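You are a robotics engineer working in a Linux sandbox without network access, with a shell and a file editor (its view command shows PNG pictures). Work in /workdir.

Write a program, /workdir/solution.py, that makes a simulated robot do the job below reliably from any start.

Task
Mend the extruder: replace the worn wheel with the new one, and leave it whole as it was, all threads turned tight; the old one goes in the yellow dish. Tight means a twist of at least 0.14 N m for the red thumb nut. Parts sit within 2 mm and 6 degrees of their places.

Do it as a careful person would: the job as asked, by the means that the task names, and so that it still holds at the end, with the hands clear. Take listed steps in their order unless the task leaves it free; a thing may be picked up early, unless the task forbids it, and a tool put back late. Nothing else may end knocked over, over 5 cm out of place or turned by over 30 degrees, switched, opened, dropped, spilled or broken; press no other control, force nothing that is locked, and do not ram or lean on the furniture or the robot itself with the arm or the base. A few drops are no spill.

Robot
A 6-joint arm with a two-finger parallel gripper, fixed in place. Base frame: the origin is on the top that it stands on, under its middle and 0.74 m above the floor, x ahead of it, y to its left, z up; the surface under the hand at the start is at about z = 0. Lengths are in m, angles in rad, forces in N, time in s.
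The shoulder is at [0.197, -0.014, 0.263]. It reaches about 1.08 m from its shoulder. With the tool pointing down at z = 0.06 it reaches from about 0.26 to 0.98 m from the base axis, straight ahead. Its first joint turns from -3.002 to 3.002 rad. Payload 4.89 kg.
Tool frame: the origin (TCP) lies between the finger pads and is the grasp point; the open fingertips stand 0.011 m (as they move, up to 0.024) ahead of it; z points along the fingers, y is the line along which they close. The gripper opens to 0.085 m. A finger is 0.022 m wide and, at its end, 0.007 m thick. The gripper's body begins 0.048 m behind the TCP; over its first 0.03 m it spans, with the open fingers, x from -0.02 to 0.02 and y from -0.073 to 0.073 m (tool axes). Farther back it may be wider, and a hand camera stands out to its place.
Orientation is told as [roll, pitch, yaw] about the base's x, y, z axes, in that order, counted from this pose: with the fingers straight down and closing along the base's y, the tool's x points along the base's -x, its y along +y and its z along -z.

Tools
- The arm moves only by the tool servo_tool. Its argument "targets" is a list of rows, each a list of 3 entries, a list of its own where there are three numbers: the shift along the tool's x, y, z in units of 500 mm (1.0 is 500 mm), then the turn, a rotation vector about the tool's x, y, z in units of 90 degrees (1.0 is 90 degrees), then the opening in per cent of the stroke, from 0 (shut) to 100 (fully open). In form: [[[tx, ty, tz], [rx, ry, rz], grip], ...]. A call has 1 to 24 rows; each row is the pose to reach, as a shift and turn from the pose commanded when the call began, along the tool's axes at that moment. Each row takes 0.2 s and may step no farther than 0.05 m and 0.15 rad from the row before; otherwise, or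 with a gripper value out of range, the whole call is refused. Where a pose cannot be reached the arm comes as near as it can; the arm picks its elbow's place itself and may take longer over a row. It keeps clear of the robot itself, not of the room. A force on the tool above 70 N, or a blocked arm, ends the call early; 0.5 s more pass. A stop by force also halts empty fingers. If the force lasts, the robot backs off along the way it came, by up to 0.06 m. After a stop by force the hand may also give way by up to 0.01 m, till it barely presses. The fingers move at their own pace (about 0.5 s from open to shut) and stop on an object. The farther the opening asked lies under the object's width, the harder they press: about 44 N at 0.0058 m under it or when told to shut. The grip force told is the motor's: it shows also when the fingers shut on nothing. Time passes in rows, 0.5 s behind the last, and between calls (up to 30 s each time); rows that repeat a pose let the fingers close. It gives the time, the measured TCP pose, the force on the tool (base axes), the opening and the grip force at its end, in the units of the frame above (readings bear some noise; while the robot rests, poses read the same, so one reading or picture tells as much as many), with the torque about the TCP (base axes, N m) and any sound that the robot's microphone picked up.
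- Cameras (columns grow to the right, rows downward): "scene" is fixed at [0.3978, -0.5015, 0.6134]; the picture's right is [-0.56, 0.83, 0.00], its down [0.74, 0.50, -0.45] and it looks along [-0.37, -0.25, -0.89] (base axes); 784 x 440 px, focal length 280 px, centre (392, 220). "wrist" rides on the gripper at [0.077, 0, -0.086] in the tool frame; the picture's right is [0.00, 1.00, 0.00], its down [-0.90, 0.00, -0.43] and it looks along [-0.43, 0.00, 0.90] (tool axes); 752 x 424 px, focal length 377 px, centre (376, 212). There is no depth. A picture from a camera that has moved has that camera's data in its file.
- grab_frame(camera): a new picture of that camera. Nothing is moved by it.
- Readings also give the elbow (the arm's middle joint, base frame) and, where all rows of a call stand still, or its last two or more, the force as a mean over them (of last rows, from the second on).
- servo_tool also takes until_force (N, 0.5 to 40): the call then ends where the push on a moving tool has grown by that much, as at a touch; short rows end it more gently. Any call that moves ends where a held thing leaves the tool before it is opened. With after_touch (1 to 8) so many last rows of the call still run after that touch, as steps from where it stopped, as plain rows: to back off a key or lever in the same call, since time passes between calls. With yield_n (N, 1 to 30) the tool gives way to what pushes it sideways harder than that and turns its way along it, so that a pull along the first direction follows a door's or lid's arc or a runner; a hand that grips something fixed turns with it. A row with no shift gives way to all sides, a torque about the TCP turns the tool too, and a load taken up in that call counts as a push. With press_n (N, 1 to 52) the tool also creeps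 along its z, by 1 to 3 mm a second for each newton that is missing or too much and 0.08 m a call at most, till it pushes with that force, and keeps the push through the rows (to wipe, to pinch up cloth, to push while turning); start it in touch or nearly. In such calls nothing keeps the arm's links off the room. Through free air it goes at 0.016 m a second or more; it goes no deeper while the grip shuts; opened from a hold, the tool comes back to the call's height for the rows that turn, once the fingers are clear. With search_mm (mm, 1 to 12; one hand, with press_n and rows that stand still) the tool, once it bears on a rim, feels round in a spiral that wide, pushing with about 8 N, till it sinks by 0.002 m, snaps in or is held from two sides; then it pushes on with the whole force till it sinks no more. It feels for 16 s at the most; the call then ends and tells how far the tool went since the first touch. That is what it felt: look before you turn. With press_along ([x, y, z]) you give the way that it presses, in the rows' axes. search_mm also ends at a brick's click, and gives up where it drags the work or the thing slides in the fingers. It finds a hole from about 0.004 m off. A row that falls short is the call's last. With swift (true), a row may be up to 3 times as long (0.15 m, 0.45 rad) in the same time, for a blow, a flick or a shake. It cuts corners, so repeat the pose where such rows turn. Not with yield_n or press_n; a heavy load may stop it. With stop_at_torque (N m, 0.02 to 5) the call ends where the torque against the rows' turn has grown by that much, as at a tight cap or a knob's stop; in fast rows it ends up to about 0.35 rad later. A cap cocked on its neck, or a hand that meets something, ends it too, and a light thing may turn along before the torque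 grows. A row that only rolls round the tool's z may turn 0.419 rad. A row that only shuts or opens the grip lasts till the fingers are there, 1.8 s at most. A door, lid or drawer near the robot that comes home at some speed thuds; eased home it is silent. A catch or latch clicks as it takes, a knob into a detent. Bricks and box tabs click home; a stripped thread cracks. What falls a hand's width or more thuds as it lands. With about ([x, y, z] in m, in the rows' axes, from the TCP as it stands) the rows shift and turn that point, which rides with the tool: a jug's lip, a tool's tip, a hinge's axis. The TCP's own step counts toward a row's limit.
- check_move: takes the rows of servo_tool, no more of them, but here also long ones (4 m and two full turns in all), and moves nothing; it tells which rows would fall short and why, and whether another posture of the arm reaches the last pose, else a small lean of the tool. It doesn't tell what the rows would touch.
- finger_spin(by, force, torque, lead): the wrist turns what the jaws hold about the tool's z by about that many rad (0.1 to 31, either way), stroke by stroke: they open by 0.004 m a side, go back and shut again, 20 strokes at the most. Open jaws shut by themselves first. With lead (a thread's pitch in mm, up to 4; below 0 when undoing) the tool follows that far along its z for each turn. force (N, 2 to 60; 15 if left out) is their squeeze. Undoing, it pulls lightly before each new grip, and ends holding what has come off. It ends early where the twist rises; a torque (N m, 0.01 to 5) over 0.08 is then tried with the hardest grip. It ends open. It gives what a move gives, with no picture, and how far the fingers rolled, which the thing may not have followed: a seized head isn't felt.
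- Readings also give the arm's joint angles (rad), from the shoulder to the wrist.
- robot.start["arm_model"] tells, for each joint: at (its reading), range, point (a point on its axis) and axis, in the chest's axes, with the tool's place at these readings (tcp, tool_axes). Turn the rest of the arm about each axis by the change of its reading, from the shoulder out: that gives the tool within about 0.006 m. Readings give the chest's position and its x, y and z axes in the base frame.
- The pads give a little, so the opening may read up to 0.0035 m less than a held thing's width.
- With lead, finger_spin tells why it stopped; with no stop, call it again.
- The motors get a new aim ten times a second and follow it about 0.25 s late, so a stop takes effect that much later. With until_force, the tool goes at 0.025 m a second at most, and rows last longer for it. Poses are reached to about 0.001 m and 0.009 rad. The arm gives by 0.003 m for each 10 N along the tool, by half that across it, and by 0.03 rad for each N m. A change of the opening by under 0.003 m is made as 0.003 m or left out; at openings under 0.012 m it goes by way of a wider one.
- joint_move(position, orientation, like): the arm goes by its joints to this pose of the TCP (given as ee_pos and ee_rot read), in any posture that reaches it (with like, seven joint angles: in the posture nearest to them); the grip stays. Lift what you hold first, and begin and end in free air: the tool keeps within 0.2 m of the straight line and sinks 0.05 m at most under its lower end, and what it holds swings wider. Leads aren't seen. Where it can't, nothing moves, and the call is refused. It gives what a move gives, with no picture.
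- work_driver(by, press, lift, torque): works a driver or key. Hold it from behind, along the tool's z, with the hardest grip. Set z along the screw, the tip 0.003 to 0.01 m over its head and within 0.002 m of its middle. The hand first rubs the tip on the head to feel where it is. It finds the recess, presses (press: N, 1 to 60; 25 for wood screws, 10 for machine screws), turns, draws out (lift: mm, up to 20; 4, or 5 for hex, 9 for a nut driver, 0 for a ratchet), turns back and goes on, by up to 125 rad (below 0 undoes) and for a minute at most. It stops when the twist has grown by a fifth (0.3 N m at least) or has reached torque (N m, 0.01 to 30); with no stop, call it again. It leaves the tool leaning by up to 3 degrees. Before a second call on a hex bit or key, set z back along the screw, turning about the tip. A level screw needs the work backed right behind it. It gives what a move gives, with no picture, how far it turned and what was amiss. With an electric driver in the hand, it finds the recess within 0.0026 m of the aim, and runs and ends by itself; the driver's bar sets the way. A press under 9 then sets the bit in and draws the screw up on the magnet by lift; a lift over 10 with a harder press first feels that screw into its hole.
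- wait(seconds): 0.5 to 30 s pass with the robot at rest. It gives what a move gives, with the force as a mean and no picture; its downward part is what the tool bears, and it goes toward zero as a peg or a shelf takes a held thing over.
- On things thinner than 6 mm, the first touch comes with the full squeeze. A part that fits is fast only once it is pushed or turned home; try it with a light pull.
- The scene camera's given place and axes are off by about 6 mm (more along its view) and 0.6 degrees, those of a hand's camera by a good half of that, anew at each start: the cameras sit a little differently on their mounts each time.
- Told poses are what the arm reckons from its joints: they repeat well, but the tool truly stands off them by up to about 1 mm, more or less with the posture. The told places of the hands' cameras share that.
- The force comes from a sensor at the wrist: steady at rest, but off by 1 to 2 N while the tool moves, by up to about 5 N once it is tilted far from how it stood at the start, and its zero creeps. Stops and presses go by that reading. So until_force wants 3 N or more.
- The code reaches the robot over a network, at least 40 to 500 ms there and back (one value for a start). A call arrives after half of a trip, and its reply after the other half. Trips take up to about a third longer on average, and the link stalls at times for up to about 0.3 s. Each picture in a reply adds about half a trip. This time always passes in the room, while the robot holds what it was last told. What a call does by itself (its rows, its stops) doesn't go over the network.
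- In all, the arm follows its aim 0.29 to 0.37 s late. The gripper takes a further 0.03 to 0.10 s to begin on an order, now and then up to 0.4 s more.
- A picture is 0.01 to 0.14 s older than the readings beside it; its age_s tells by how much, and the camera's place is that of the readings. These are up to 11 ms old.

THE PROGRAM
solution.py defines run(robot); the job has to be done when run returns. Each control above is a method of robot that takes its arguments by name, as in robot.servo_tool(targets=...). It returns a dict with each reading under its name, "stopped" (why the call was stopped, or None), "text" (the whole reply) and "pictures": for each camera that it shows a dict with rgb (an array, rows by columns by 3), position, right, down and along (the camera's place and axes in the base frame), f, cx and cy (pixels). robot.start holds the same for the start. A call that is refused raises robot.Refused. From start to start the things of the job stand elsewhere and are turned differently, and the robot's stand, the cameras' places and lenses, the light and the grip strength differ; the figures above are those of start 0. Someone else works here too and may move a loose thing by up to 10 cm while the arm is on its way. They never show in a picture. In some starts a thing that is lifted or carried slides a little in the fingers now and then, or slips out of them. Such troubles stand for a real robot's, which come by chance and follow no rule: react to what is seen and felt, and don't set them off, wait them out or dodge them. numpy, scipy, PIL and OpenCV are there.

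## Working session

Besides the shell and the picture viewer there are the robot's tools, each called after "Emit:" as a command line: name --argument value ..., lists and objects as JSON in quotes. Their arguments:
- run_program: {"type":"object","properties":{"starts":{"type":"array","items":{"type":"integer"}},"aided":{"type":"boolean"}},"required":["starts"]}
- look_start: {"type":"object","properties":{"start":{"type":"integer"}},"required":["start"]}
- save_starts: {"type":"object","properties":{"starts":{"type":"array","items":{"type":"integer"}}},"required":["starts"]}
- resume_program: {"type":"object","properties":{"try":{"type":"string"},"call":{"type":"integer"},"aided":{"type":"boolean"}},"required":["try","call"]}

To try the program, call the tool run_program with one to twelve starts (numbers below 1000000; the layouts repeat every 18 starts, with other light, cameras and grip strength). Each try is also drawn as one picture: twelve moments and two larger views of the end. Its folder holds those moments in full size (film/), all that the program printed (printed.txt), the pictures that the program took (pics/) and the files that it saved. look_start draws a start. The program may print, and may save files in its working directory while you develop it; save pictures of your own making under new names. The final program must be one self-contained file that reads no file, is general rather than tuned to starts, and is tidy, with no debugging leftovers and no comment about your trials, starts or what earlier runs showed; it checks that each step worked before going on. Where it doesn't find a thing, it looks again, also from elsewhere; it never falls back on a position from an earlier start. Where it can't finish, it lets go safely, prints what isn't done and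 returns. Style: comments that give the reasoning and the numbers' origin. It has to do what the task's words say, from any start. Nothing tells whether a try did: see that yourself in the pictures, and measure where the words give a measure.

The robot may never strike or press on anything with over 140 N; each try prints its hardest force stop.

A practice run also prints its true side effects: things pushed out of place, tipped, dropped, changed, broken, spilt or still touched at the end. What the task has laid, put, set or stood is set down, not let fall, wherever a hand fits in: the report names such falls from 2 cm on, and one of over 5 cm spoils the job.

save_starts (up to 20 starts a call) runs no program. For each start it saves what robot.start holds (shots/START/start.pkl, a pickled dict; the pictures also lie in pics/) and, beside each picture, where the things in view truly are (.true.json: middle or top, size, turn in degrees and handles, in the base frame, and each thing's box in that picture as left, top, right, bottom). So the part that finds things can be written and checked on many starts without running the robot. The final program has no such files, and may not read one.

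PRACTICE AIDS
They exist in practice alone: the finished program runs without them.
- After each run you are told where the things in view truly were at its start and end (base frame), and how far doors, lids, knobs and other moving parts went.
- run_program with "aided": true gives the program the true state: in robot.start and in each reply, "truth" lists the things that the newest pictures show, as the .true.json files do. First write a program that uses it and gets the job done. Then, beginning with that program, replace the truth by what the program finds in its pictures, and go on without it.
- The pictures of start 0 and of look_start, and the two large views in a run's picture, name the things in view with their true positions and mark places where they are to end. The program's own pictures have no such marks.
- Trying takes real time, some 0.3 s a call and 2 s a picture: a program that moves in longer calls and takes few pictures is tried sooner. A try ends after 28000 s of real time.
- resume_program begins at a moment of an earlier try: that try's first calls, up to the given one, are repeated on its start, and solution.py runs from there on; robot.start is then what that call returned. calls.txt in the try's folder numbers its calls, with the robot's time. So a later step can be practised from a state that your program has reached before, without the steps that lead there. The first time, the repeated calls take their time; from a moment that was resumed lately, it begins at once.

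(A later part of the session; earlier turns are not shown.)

```bash
cd /workdir && ls && wc -l src/* && cat build.sh && cat src/p1_model.py
```

```text
__pycache__
build.sh
dev
old
pics
runs
shots
solution.py
src
start0
  172 src/p1_model.py
  415 src/p2_vision.py
  154 src/p3_arm.py
  791 src/p4_job.py
 1532 total
#!/bin/bash
cd /workdir; cat src/p*.py > solution.py
if [ "$1" != final ]; then cat dev/tail.py >> solution.py; [ -n "$1" ] && cat "$1" >> solution.py; fi
python3 -m py_compile solution.py && wc -l solution.py
"""Mend the extruder: nuts and cover off, worn wheel into the dish, new wheel on, cover and nuts back.

Everything is found in pictures by fitting the outlines of simple solids to edges. Each step begins with
a look, is checked by touch or by sight, and is tried again from what is seen if a part slips or is moved.
Lengths are in m, angles in rad. A pose is (x, y, z, yaw, pitch) of a thing's middle.
"""
import itertools
from dataclasses import dataclass

import cv2
import numpy as np
from scipy import ndimage
from scipy.optimize import least_squares
from scipy.spatial.transform import Rotation

UP = np.array([0.0, 0.0, 1.0])
QUARTER = np.pi / 2


class Setback(Exception):
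    """A step went wrong in a way that a fresh look and another try may mend."""


def wrap(angle):
    return (angle + np.pi) % (2 * np.pi) - np.pi


def turn(yaw, pitch=0.0):
    cy, sy, cp, sp = np.cos(yaw), np.sin(yaw), np.cos(pitch), np.sin(pitch)
    return np.array([[cy * cp, -sy, cy * sp], [sy * cp, cy, sy * sp], [-sp, 0.0, cp]])


def posed(points, pose):
    return np.asarray(points) @ turn(pose[3], pose[4]).T + pose[:3]


def apart(a, b):
    """The level distance between two places or poses."""
    return np.hypot(a[0] - b[0], a[1] - b[1])


def box(low, high):
    return np.array(list(itertools.product(*zip(low, high))), float)


def lattice(low, high, spacing):
    """Points that fill a box."""
    lines = [np.linspace(a, b, int(abs(b - a) / spacing) + 2) for a, b in zip(low, high)]
    return np.array(list(itertools.product(*lines)))


def prism(length, width, radius, low, high):
    """Corners of an upright prism on a rounded rectangle; a cylinder if the radius fills it."""
    angle = (np.arange(32) + 0.5) * np.pi / 16
    way = np.c_[np.cos(angle), np.sin(angle)]
    rim = np.sign(way) * [length / 2 - radius, width / 2 - radius] + radius * way
    return np.vstack([np.c_[rim, np.full(len(rim), z)] for z in (low, high)])


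def cylinder(radius, low, high):
    return prism(2 * radius, 2 * radius, radius, low, high)


# ---------------------------------------------------------------- the things and their measures
# Sizes are as the things measure in calibrated pictures and by touch. The extruder's frame has its
# origin on the jig's plate under the shaft, and x along the studs, away from the robot.

STUD_X, STUD_RADIUS, BORE_RADIUS = 0.038, 0.0024, 0.0027
THREAD_PITCH = 0.8                  # mm, M5
WHEEL_SEAT, SHAFT_TOP = 0.0555, 0.0805
COVER_SEAT, NUT_SEAT, STUD_TOP = 0.0735, 0.0825, 0.0935
THREAD_START = 0.0875               # a loose nut sinks to here over the stud's plain tip
FOOT = box((-0.064, -0.049, 0.0), (0.064, 0.049, 0.006))            # dark, with the nest around it
DECK = box((-0.0497, -0.0228, 0.0457), (0.0497, 0.0228, 0.0548))    # the orange plate
OVERHANG = np.array([0.054, 0.040, 0.046])      # the space under the deck and the guides, and 4 mm around it
FITTING = np.array([0.011, 0.032, 0.063])       # the blue caps on the filament guides, one on each side
PLATE_HALF, PLATE_SHIFT, PLATE_THICKNESS = (0.30, 0.12), 0.015, 0.0095
DISH_FLOOR, DISH_WALL = 0.0035, 0.004
# The extruder's fixed blocks as (x from, x to, |y| from, |y| to, top), with x toward the guides:
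# foot and nest, deck, guides, idler, shaft, and the two posts with their studs.
BLOCKS = [(-0.064, 0.064, 0, 0.049, 0.006), (-0.050, 0.050, 0, 0.023, WHEEL_SEAT), (0.005, 0.017, 0.014, 0.036, 0.069),
          (0.010, 0.023, 0, 0.007, 0.069), (-0.003, 0.003, 0, 0.003, SHAFT_TOP),
          (-0.045, -0.031, 0, 0.007, STUD_TOP), (0.031, 0.045, 0, 0.007, STUD_TOP)]
# The guides begin 5.5 mm from the shaft's cross line; pads of 22 mm pass them when set back by 7 mm.
WHEEL_AHEAD = 0.007


@dataclass(frozen=True, eq=False)
class Part:
    name: str
    colour: str           # the picture map in which it stands out
    length: float
    width: float          # across the jaws
    height: float
    solid: np.ndarray     # what makes its outline, about its middle
    x: float = 0.0        # its place on the extruder,
    seat: float = 0.0     # the height of its underside there,
    pin_top: float = 0.0  # and the top of the pins that it goes over

    @property
    def round(self):
        return self.length == self.width

    def mouth(self, face):
        """The mouth of its bore on the upper (1) or lower (-1) face."""
        return cylinder(BORE_RADIUS, face * self.height / 2, face * self.height / 2)

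    def half_height(self, pitch):
        return (abs(np.cos(pitch)) * self.height + abs(np.sin(pitch)) * self.length) / 2


# Only the upper 10 mm of a nut are knurled; the narrow boss under them tells which way up it lies.
BOSS_HEIGHT = 0.0028
KNURL, BOSS = cylinder(0.0103, BOSS_HEIGHT - 0.0065, 0.0065), cylinder(0.0063, -0.0065, BOSS_HEIGHT - 0.0065)
FAR_NUT = Part('far thumb nut', 'red', 0.022, 0.022, 0.013, KNURL, STUD_X, NUT_SEAT, STUD_TOP)
NEAR_NUT = Part('near thumb nut', 'red', 0.022, 0.022, 0.013, KNURL, -STUD_X, NUT_SEAT, STUD_TOP)
WHEEL = cylinder(0.0089, -0.0075, 0.0079)
NEW_WHEEL = Part('new wheel', 'brass', 0.018, 0.018, 0.016, WHEEL, 0.0, WHEEL_SEAT, SHAFT_TOP)
WORN_WHEEL = Part('worn wheel', 'dark', 0.018, 0.018, 0.016, WHEEL, 0.0, WHEEL_SEAT, SHAFT_TOP)
COVER = Part('cover', 'dark', 0.100, 0.046, 0.009, box((-0.0499, -0.0229, -0.0045), (0.0499, 0.0229, 0.0045)),
             0.0, COVER_SEAT, STUD_TOP)
COVER_ON_EDGE = Part('cover', 'dark', 0.100, 0.009, 0.046, COVER.solid[:, [0, 2, 1]])
DISH = Part('dish', 'yellow', 0.090, 0.076, 0.020, prism(0.090, 0.076, 0.008, -0.010, 0.010))
NUTS, WHEELS = (FAR_NUT, NEAR_NUT), (NEW_WHEEL, WORN_WHEEL)

# The task asks for 0.14 N m; the margin covers the sensor's noise and the drag of the fingers.
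TIGHTEN_TO = 0.25

# Heights of the TCP over the plate: carried parts clear the nuts by 14 mm at CARRY, the camera sees
# a hand's reach around at CLOSE and the whole plate at WIDE. SEARCH (base frame) is above all table things.
CARRY, CLOSE, WIDE, SEARCH = 0.137, 0.150, 0.300, 0.42
# The fingers open 6 mm a side around a part, and are told 10 mm under its width: that is the full
# squeeze, and if they find nothing they do not swing on down into the plate. Their tips keep 2.5 mm off it.
ROOMY, SQUEEZE, TIP_GAP = 0.012, 0.010, 0.0025
# How far the hand can pitch at plate height while its camera and its links still pass over loose parts.
PITCH_BACK, PITCH_FORTH = -0.45, 0.85
NEAREST = 0.30                      # any nearer to the first joint, check_move has the wrist meet the shoulder
TRIES = 8


def fingertip(opening):
    """How far the fingertips stand below the TCP; they swing on an arc from 24 mm (shut) to 11 mm (open)."""
    return float(np.interp(opening, [0, 0.022, 0.034, 0.046, 0.060, 0.085],
                           [0.0242, 0.024, 0.0231, 0.0215, 0.0187, 0.011]))


def finger_boxes(opening):
    """Pads, their backs, knuckles and links as (low, high) corners, from the TCP in the hand's axes."""
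    inner, tip = opening / 2, -fingertip(opening)
    side = [(0.011, inner + 0.0075, 0.0, 0.038), (0.0075, inner + 0.0155, 0.006, 0.038),
            (0.014, inner + 0.018, 0.036, 0.070), (0.014, inner + 0.038, 0.042, 0.070),
            (0.020, min(inner + 0.055, 0.073), 0.055, 0.070)]
    return [((-half, sign * inner, tip + low), (half, sign * outer, tip + high))
            for half, outer, low, high in side for sign in (-1, 1)]


# The gripper's body as the robot's description gives it, the camera's housing around its place, and the wrist.
BODY_BOXES = [((-0.020, -0.073, 0.048), (0.020, 0.073, 0.078)), ((-0.105, -0.045, 0.065), (0.040, 0.045, 0.110)),
              ((-0.060, -0.060, 0.130), (0.060, 0.060, 0.300))]


def hand_around(width):
    """The hand open around something, and its pads nearly shut on it: nothing else may stand in their way."""
    return finger_boxes(width + ROOMY) + finger_boxes(width + 0.004)[:2] + BODY_BOXES


def underside(boxes, pitch=0.0):
    """The lowest points of pitched boxes, about 1 cm apart."""
    points = np.vstack([lattice(*corners, 0.01) for corners in boxes]) @ turn(0, pitch).T
    points = points[np.argsort(points[:, 2])]
    return points[np.unique(np.round(points[:, :2] / 0.004), axis=0, return_index=True)[1]]
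```

```bash
cd /workdir && cat src/p2_vision.py
```

```text
# ---------------------------------------------------------------- pictures

# Middle and half width of each colour's hue, in degrees. Hue stays put under shade and glare.
HUES = {'red': (-1, 9), 'orange': (19, 8), 'brass': (37, 11), 'yellow': (51, 15), 'blue': (215, 25)}


class Camera:
    """A pinhole camera at its told pose, corrected by its mount's error (shift and turn in its own axes)."""

    def __init__(self, picture, mount):
        told = np.array([picture['right'], picture['down'], picture['along']], float)
        self.position = np.array(picture['position']) + mount[:3] @ told
        self.axes = Rotation.from_rotvec(mount[3:]).as_matrix() @ told
        self.f, self.centre = picture['f'], np.array([picture['cx'], picture['cy']]) - 0.5

    def project(self, points):
        local = (points - self.position) @ self.axes.T
        return self.centre + self.f * local[..., :2] / np.maximum(local[..., 2:], 1e-3)

    def ray(self, pixel):
        return np.r_[(pixel - self.centre) / self.f, 1.0] @ self.axes

    def refer_to(self, origin, axes):
        """Take places in another frame from now on."""
        self.position, self.axes = (self.position - origin) @ axes, self.axes @ axes


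def sample(image, pixels, outside=0):
    """The image between its pixels, at a list or a table of places."""
    table = np.clip(pixels, -9, 9999).astype(np.float32).reshape(len(pixels), -1, 2)
    values = cv2.remap(image, table[..., 0], table[..., 1], cv2.INTER_LINEAR, borderValue=outside)
    return values.reshape(pixels.shape[:-1] + image.shape[2:])


class View:
    """A picture, freed of its colour cast, with its camera, its colour maps and the region that the fingers hide."""

    def __init__(self, picture, mount=(0.0,) * 6, cast=1.0, fingers=()):
        self.picture, self.fingers, self.camera, self.maps = picture, fingers, Camera(picture, np.array(mount)), {}
        self.rgb = cv2.GaussianBlur((np.asarray(picture['rgb']) / 255 / cast).astype(np.float32), (0, 0), 0.7)
        self.hidden = self.mask(fingers)
        self.hidden[:3] = self.hidden[-3:] = self.hidden[:, :3] = self.hidden[:, -3:] = 1

    def mask(self, solids):
        mask = np.zeros(self.rgb.shape[:2], np.uint8)
        for solid in solids:
            corners = np.round(self.camera.project(solid)).clip(-9999, 9999).astype(np.int32)
            cv2.fillConvexPoly(mask, cv2.convexHull(corners), 1)
        return mask

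    def map(self, colour):
        """Higher where a pixel has that colour. 'dark' and 'steel' are logarithms, so only their steps count."""
        if colour not in self.maps:
            hue, saturation, value = cv2.split(cv2.cvtColor(self.rgb, cv2.COLOR_RGB2HSV))
            # The 0.04 keeps the grain of nearly black pixels from counting as colour or contrast.
            vivid = np.clip((saturation * value / (value + 0.04) - 0.2) / 0.25, 0, 1)
            if colour in HUES:
                middle, half = HUES[colour]
                off = np.abs((hue - middle + 180) % 360 - 180)
                self.maps[colour] = vivid * np.clip((half - off) / 4 + 0.5, 0, 1)
            else:
                self.maps[colour] = {'vivid': vivid, 'dark': -np.log(value + 0.04),
                                     'steel': np.log(self.rgb.min(axis=2) + 0.04)}[colour]
        return self.maps[colour]

    def share(self, colour, solid):
        """The mean of a colour map over what shows of a solid."""
        inside = self.mask([solid]) > self.hidden
        return float(self.map(colour)[inside].mean()) if inside.any() else 0.0

    def blobs(self, colour, z, smallest, largest):
        """Places of the patches of a colour that would have a diameter in that range at the height z."""
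        mask = cv2.morphologyEx((self.map(colour) > 0.4).astype(np.uint8), cv2.MORPH_CLOSE, np.ones((3, 3), np.uint8))
        places = []
        for contour in cv2.findContours(mask, cv2.RETR_EXTERNAL, cv2.CHAIN_APPROX_NONE)[0]:
            hull = cv2.convexHull(contour)
            moments = cv2.moments(hull)
            if moments['m00'] < 4:
                continue
            ray = self.camera.ray(np.array([moments['m10'], moments['m01']]) / moments['m00'])
            depth = (z - self.camera.position[2]) / min(ray[2], -1e-3)
            area = (moments['m00'] + cv2.arcLength(hull, True) / 2) / np.linalg.norm(ray)
            if smallest < 2 * np.sqrt(area / np.pi) * depth / self.camera.f < largest:
                places.append(self.camera.position + depth * ray)
        return places


def trace(view, camera, solid, colour, reach):
    """Look for a convex solid's edge within `reach` pixels of its outline.

    Returns points of the outline (as blends of the solid's corners), their outward normals, the edge
    found along each normal, and how clear it is, from 0 to 1. The colour map tells which edge is the
    solid's own; the steepest change of the picture tells exactly where it lies.
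    """
    corners = camera.project(solid)
    first = cv2.convexHull(corners.astype(np.float32), returnPoints=False)[:, 0]
    second = np.roll(first, -1)
    sides = corners[second] - corners[first]
    lengths = np.linalg.norm(sides, axis=1) + 1e-9
    ends = np.cumsum(lengths)
    along = np.linspace(0, ends[-1], int(np.clip(ends[-1] / 3, 24, 160)), endpoint=False)
    side, rows = np.searchsorted(ends, along, side='right'), np.arange(len(along))
    rest = (ends[side] - along) / lengths[side]
    blend = np.zeros((len(along), len(solid)))
    blend[rows, first[side]] = rest
    blend[rows, second[side]] += 1 - rest
    points = camera.project(blend @ solid)
    normals = sides[side][:, ::-1] * [1, -1] / lengths[side, None]

    # Samples lie half a pixel apart: the map's drop is taken over 4 pixels, the slope over one.
    steps = np.arange(-reach - 2, reach + 2.1, 0.5)
    lines = points[:, None] + normals[:, None] * steps[:, None]
    member, rgb, steps = sample(view.map(colour), lines), sample(view.rgb, lines), steps[4:-4]
    drop = np.clip(member[:, :-8] - member[:, 8:], 0, 0.6)
    slope = np.linalg.norm(rgb[:, 5:-3] - rgb[:, 3:-5], axis=2)
    level = 2 * np.linalg.norm(rgb, axis=2).mean(axis=1, keepdims=True) + 0.1
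    score = drop * slope / level * (1 - 0.5 * (steps / reach) ** 2)
    best = score.argmax(axis=1).clip(1, len(steps) - 2)
    before, peak, after = (slope[rows, best + k] for k in (-1, 0, 1))
    between = np.clip((after - before) / (2 * np.maximum(2 * peak - before - after, 1e-6)), -1, 1)
    edges = points + normals * (steps[best] + 0.5 * between)[:, None]
    clear = np.clip(score[rows, best] / 0.015, 0, 1) * (drop[rows, best] > 0.12)
    seen = (sample(view.hidden, points, 1) | sample(view.hidden, edges, 1)) == 0
    return blend[seen], normals[seen], edges[seen], clear[seen]


def fit(scene, guess, spread, reaches=(8, 4, 2.5), stiffness=0.5):
    """Adjust values till the outlines of scene(values), a list of (view, camera, solid, colour), lie on edges.

    `spread` is how far each value may be off (0 holds it); going that far costs as much as one edge
    point that misses by `stiffness` pixels. Returns the values and, for each solid, the share of its
    visible outline that lies on a clear edge (nan where it is out of sight).
    """
    guess, spread = np.array(guess, float), np.array(spread, float)
    scale = np.diag(spread)[spread > 0]
    change = np.zeros(len(scale))

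    def misses(trial):
        items = scene(guess + trial @ scale)
        return [((camera.project(blend @ solid) - edges) * normals).sum(axis=1)
                for (_, camera, solid, _), (blend, normals, edges, _) in zip(items, traces)]

    def residuals(trial):
        # Cauchy's loss, on the edges alone: one that is far off belongs to something else.
        miss = np.concatenate(misses(trial)) / (reach / 4)
        return np.r_[np.sign(miss) * np.sqrt(np.log1p(miss ** 2) * weight) * reach / 4, trial * stiffness]

    for reach in reaches:
        traces = [trace(*item, reach) for item in scene(guess + change @ scale)]
        weight = np.concatenate([clear for *_, clear in traces])
        change = least_squares(residuals, change, max_nfev=15).x
    matches = [np.mean((np.abs(miss) < 1.3) * clear) if len(miss) > 8 else np.nan
               for miss, (*_, clear) in zip(misses(change), traces)]
    return guess + change @ scale, np.array(matches)


def mean_match(matches):
    seen = matches[~np.isnan(matches)]
    return float(seen.mean()) if len(seen) else 0.0


def fit_solids(views, solids, pose, spread, reaches=(8, 4, 2.5)):
    """The pose of a rigid group of (solid, colour) in these views, and how well it matches."""
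    pose, matches = fit(lambda p: [(view, view.camera, posed(solid, p), colour)
                                   for view in views for solid, colour in solids], pose, spread, reaches)
    return pose, mean_match(matches)


def fit_loose(part, views, pose, spread, reaches=(8, 4, 2.5)):
    """The same for a loose part. A round one also shows the mouth of its bore, on the face turned to the camera."""
    shown = [(view, part.solid, part.colour) for view in views]
    for view in views if part.round else ():
        sight = view.camera.position - pose[:3]
        facing = turn(pose[3], pose[4])[:, 2] @ sight / np.linalg.norm(sight)
        if abs(facing) > 0.5:
            shown.append((view, part.mouth(np.sign(facing)), 'dark'))
    pose, matches = fit(lambda p: [(view, view.camera, posed(solid, p), colour) for view, solid, colour in shown],
                        pose, spread, reaches)
    return pose, mean_match(matches)


def coloured_as(part, pose, views):
    """Glare may pale a part in one view, so the best view counts."""
    solid = posed(part.solid, pose)
    if part.colour == 'dark':
        return np.mean([view.share('vivid', solid) for view in views]) < 0.55
    return max(view.share(part.colour, solid) for view in views) > 0.45


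def turned_over(pose):
    """A nut's other pose with the same outline: the knurl stays, and the boss changes sides."""
    pitch = pose[4] - np.pi if pose[4] > 1 - np.pi else pose[4] + np.pi
    return np.r_[posed(BOSS_HEIGHT * UP, pose), pose[3], pitch]


def upside_down(pose, upright_z, before):
    """A nut stays as it was stood. One that has fallen or rolled is upside down if its knurl lies lower by the boss."""
    if before is not None and apart(pose, before) < 0.005 and abs(np.sin(before[4])) < 0.5:
        return np.cos(before[4]) < 0
    return 0.5 < (upright_z - pose[2]) / BOSS_HEIGHT < 1.5


def fit_any_way_up(part, views, guess):
    """Fit a part as it stands; if that is poor, also lying on its side."""
    pose, match = fit_loose(part, views, guess, [0.003, 0.003, 0.004, 0.1 * (not part.round), 0])
    if not part.round or match > 0.9:
        return pose, match
    lying = [fit_loose(part, views, np.r_[guess[:2], guess[2] + (part.width - part.height) / 2, yaw, -QUARTER],
                       [0.003, 0.003, 0.004, 0.4, 0], (8, 5, 3, 2.5)) for yaw in np.arange(4) * np.pi / 4]
    side, side_match = max(lying, key=lambda way: way[1])
    if part in NUTS:
        other = np.r_[turned_over(side)[:3], side[3] + np.pi, -QUARTER]
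        side = max(side, other, key=lambda way: sum(view.share('red', posed(BOSS, way)) for view in views))
    return (pose, match) if match > side_match else (side, side_match)


def on_extruder(part):
    return part.solid + [part.x, 0, part.seat + part.height / 2], part.colour


ASSEMBLED = [on_extruder(part) for part in (FAR_NUT, NEAR_NUT, COVER)]


def nut_pairs(view):
    """Poses of the extruder that pairs of red patches, a stud spacing apart, would stand for."""
    level = PLATE_THICKNESS + NUT_SEAT + FAR_NUT.height / 2
    for a, b in itertools.combinations(view.blobs('red', level, 0.012, 0.036), 2):
        middle, gap = (a + b) / 2, b - a
        if abs(np.linalg.norm(gap) - 2 * STUD_X) < 0.012:
            gap *= np.sign(gap[:2] @ middle[:2])
            yield np.array([middle[0], middle[1], PLATE_THICKNESS, np.arctan2(gap[1], gap[0]), 0.0])


class Bench:
    """The jig and the table around it, seen from above on a grid in the extruder's frame."""

    CELL = 0.002
    X, Y = np.meshgrid(np.arange(-0.44, 0.44, CELL), np.arange(-0.34, 0.34, CELL), indexing='ij')

    def __init__(self, pose, facing):
        self.pose, self.facing = pose.copy(), facing
        self.past_edge = np.maximum(np.abs(self.X) - PLATE_HALF[0],
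                                    np.abs(self.Y - facing * PLATE_SHIFT) - PLATE_HALF[1])
        # Deck, cover and nuts overhang the plate and hide it from the camera.
        self.head = posed(box((-0.051, -0.024, 0.045), (0.051, 0.024, NUT_SEAT + FAR_NUT.height)), pose)

    def under(self, pose, length, width):
        """The cells of a rectangle about a pose."""
        local = (self.points(0.0) - pose[:3]) @ turn(pose[3])
        return (np.abs(local[..., 0]) < length / 2) & (np.abs(local[..., 1]) < width / 2)

    def cells(self, points):
        local = (points - self.pose[:3]) @ turn(self.pose[3])
        index = np.round((local[..., :2] - [self.X[0, 0], self.Y[0, 0]]) / self.CELL).astype(int)
        return tuple(np.moveaxis(index.clip(0, np.array(self.X.shape) - 1), -1, 0))

    def points(self, height):
        return posed(np.dstack([self.X, self.Y, np.full(self.X.shape, height)]), self.pose)

    def flatten(self, view, image, height):
        """An image laid on the level plane at that height, and where the view shows that plane."""
        pixels = view.camera.project(self.points(height))
        hidden = view.hidden | view.mask([self.head] if height < WHEEL_SEAT else [])
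        return sample(image, pixels), sample(hidden, pixels, 1) == 0

    def cast(self, views):
        """The tint that light and camera give to the plate, which is a neutral pale grey."""
        flats = [self.flatten(view, view.rgb, 0.0) for view in views]
        colour = np.median(np.vstack([rgb[seen & (self.past_edge < -0.035)] for rgb, seen in flats]), axis=0)
        return colour / colour.mean()

    def likely_poses(self, part, views, level, region, count):
        """Where in the region a patch of the part's shape and colour stands out most from its surroundings."""
        height = level + part.height / 2
        yaws = [0.0] if part.round else np.arange(12) * np.pi / 12
        x, y = np.meshgrid(*[np.arange(-38, 39) * self.CELL] * 2, indexing='ij')
        total, seen_by = np.zeros((2, len(yaws)) + self.X.shape)
        for view in views:
            image, seen = self.flatten(view, view.map(part.colour), height)
            layers = np.dstack([image * seen, seen]).astype(np.float32)
            for k, yaw in enumerate(yaws):
                u, v = x * np.cos(yaw) + y * np.sin(yaw), y * np.cos(yaw) - x * np.sin(yaw)
                out = np.maximum(abs(u) - part.length / 2, abs(v) - part.width / 2)
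                out = np.hypot(x, y) - part.width / 2 if part.round else out
                # The ring keeps 5 mm off, since a slanting view draws a part out by about half its height.
                core, ring = (cv2.filter2D(layers, -1, kernel / kernel.sum(), borderType=cv2.BORDER_CONSTANT)
                              for kernel in (out < -0.001, (out > 0.005) & (out < 0.011)))
                enough = (core[..., 1] > 0.6) & (ring[..., 1] > 0.35)
                step = core[..., 0] / np.maximum(core[..., 1], 0.1) - ring[..., 0] / np.maximum(ring[..., 1], 0.1)
                total[k] += enough * np.tanh(step)
                seen_by[k] += enough
        score, poses = total / (seen_by + 0.2) * region, []
        while len(poses) < count and score.max() > 0.15:
            k, i, j = np.unravel_index(score.argmax(), score.shape)
            poses.append(np.r_[posed([self.X[i, j], self.Y[i, j], height], self.pose), self.pose[3] + yaws[k], 0.0])
            score[:, np.hypot(self.X - self.X[i, j], self.Y - self.Y[i, j]) < 0.8 * part.width] = 0
        return poses

    def slanting_cover(self, views, region):
        """The cover's middle and axes at whatever slant it has, and how well that matches.

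        Random poses climb to where their silhouettes take in the most dark pixels and the fewest others;
        the best of them, and the likeliest level ones, are then fitted to edges. Darkness outside the region
        or on the extruder's foot tells nothing.
        """
        plate, maps = self.points(0.0)[region], []
        for view in views:
            telling = view.mask([plate]) > view.mask([posed(FOOT, self.pose)])
            # Broad shadows are taken off. Even under glare the cover is then darker than the plate by 0.3.
            dark = np.clip(ndimage.white_tophat(view.map('dark'), 91) / 0.25 - 1, -1, 1)
            maps.append(np.minimum(np.minimum(dark, 1 - 2 * view.map('vivid')), telling) * (1 - view.hidden))
        half = COVER.solid[-1]
        points = lattice(-0.85 * half, 0.85 * half, 0.012)

        def score(trials):
            axes = Rotation.from_rotvec(trials[:, 3:]).as_matrix()
            placed = points @ axes.transpose(0, 2, 1) + trials[:, None, :3]
            total = -100 * np.maximum(self.pose[2] - PLATE_THICKNESS - placed[..., 2].min(axis=1), 0)
            for view, image in zip(views, maps):
                sight = trials[:, :3] - view.camera.position
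                area = np.abs(np.einsum('ni,nij->nj', sight, axes)) @ (half[2] / half) / np.linalg.norm(sight, axis=1)
                total += area * sample(image, view.camera.project(placed)).mean(axis=1)
            return total

        random = np.random.default_rng(0)
        trials = np.c_[random.choice(plate, 30000) + np.outer(random.uniform(0, 0.11, 30000), UP),
                       Rotation.random(30000, random).as_rotvec()]
        trials = trials[np.argsort(-score(trials))[:200]]
        for size in np.geomspace(1, 0.1, 30):
            moved = trials + random.normal(size=(20, *trials.shape)) * size * np.repeat([0.01, 0.3], 3)
            moved[0] = trials
            trials = moved[score(moved.reshape(-1, 6)).reshape(20, -1).argmax(axis=0), np.arange(len(trials))]

        def scene(values):
            solid = Rotation.from_rotvec(values[3:]).apply(COVER.solid) + values[:3]
            return [(view, view.camera, solid, COVER.colour) for view in views]

        level = self.likely_poses(COVER, views, 0.0, self.past_edge < 0.03, 4)
        guesses = [*trials[np.argsort(-score(trials))[:60:3]], *(np.r_[pose[:3], pose[3] * UP] for pose in level)]
        values, matches = max((fit(scene, guess, np.repeat([0.005, 0.1], 3), (12, 8, 4, 2.5)) for guess in guesses),
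                              key=lambda item: np.nansum(item[1]))
        return values[:3], Rotation.from_rotvec(values[3:]).as_matrix(), mean_match(matches)

    def bare(self, views, ignore=()):
        """The cells that some view shows as plain and pale, and those that only the solids in `ignore` hide."""
        bare, covered, taken = np.zeros((3,) + self.X.shape, bool)
        for view in views:
            # Shadows here are soft, so a band-pass tells the edges of things from them.
            dark = view.map('dark')
            busy = np.abs(cv2.GaussianBlur(dark, (0, 0), 1) - cv2.GaussianBlur(dark, (0, 0), 2.5)) > 0.035
            plain = ~ndimage.binary_dilation(busy, np.ones((3, 3)))
            plain &= (view.map('vivid') < 0.6) & (dark < np.median(dark) + 1.3)
            ignored = cv2.dilate(view.mask(ignore), np.ones((11, 11), np.uint8))
            flat, seen = self.flatten(view, np.dstack([plain, ignored]), 0.0)
            bare |= seen & (flat[..., 0] > flat[..., 1])
            covered |= seen & (flat[..., 1] > 0)
            taken |= seen & ~flat.any(axis=2)
        bare |= covered & ~taken
        # An enclosed plain patch no larger than the dish is the top of something, or glare on it.
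        labels = ndimage.label(bare)[0]
        return bare & (np.bincount(labels.ravel())[labels] * self.CELL ** 2 > DISH.length * DISH.width)

    def open_table(self, views):
        """Where parts may lie: around the plate, up to the foot of the leaflet, which shows them in print."""
        seen = np.any([self.flatten(view, view.hidden, 0.0)[1] for view in views], axis=0)
        beside = seen & ~self.bare(views) & (self.past_edge > 0) & (np.abs(self.X) < 0.15)
        large = self.Y[ndimage.binary_opening(beside, np.ones((25, 25)))]
        left, right = large[large > 0].min(initial=1), large[large < 0].max(initial=-1)
        return (self.past_edge < 0.2) & (self.Y < left + 0.02) & (self.Y > right - 0.02)

    def heights(self, bare, fitted, dish=None, loose=()):
        """How high things may stand on each cell; `fitted` are the parts on the extruder, `loose` small ones' poses."""
        bare = bare | self.under(self.pose, *2 * FOOT[-1, :2])
        # Specks are grain, and the plate's edge shows as a line that is thinner than any part.
        bare = np.where(np.abs(self.past_edge) < 0.012,
                        *(~ndimage.binary_opening(~bare, np.ones((size, size))) for size in (8, 3)))
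        # No loose thing is higher than a nut on its side; beside the plate a leaflet may rise at about 55 degrees.
        heights = np.where(bare, -PLATE_THICKNESS * (self.past_edge > 0.004),
                           FAR_NUT.width * np.ceil(np.maximum(1, 1.4 * self.past_edge / FAR_NUT.width)))
        if dish is not None:
            heights[self.under(dish, DISH.length, DISH.width)] = DISH.height
            heights[self.under(dish, DISH.length - 2 * DISH_WALL, DISH.width - 2 * DISH_WALL)] = DISH_FLOOR
        for pose in loose:
            cells = apart(self.points(0.0).T, pose).T < FAR_NUT.width / 2
            heights[cells] = np.maximum(heights[cells], FAR_NUT.width)
        x, y = self.facing * self.X, np.abs(self.Y)
        for x_from, x_to, y_from, y_to, top in BLOCKS:
            heights[(x >= x_from) & (x <= x_to) & (y >= y_from) & (y <= y_to)] = top
        for part in fitted:
            cells = (np.abs(self.X - part.x) <= part.length / 2) & (y <= part.width / 2)
            heights[cells] = np.maximum(heights[cells], part.seat + part.height)
        return heights


class Relief:
    """Heights over the bench, and the room that they leave."""

    def __init__(self, bench, heights):
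        self.bench, self.heights, self.tops = bench, heights, np.unique(heights)[1:]
        distance = ndimage.distance_transform_edt
        self.distances = np.array([(distance(heights < top) - distance(heights >= top)) * bench.CELL
                                   for top in self.tops] + [np.ones(heights.shape)])

    def top(self, place):
        return self.heights[self.bench.cells(place)]

    def gaps(self, points):
        """How far each point stays from what stands as high as it; below zero, how deep it is in."""
        bands = np.searchsorted(self.tops, points[..., 2] - self.bench.pose[2] - 0.0005)
        return self.distances[(bands, *self.bench.cells(points))]

    def room(self, points, places, yaws):
        """The least gap of these points, for each yaw and place that they are put at."""
        return np.array([self.gaps(places[:, None] + points @ turn(yaw).T).min(axis=1) for yaw in yaws])
```

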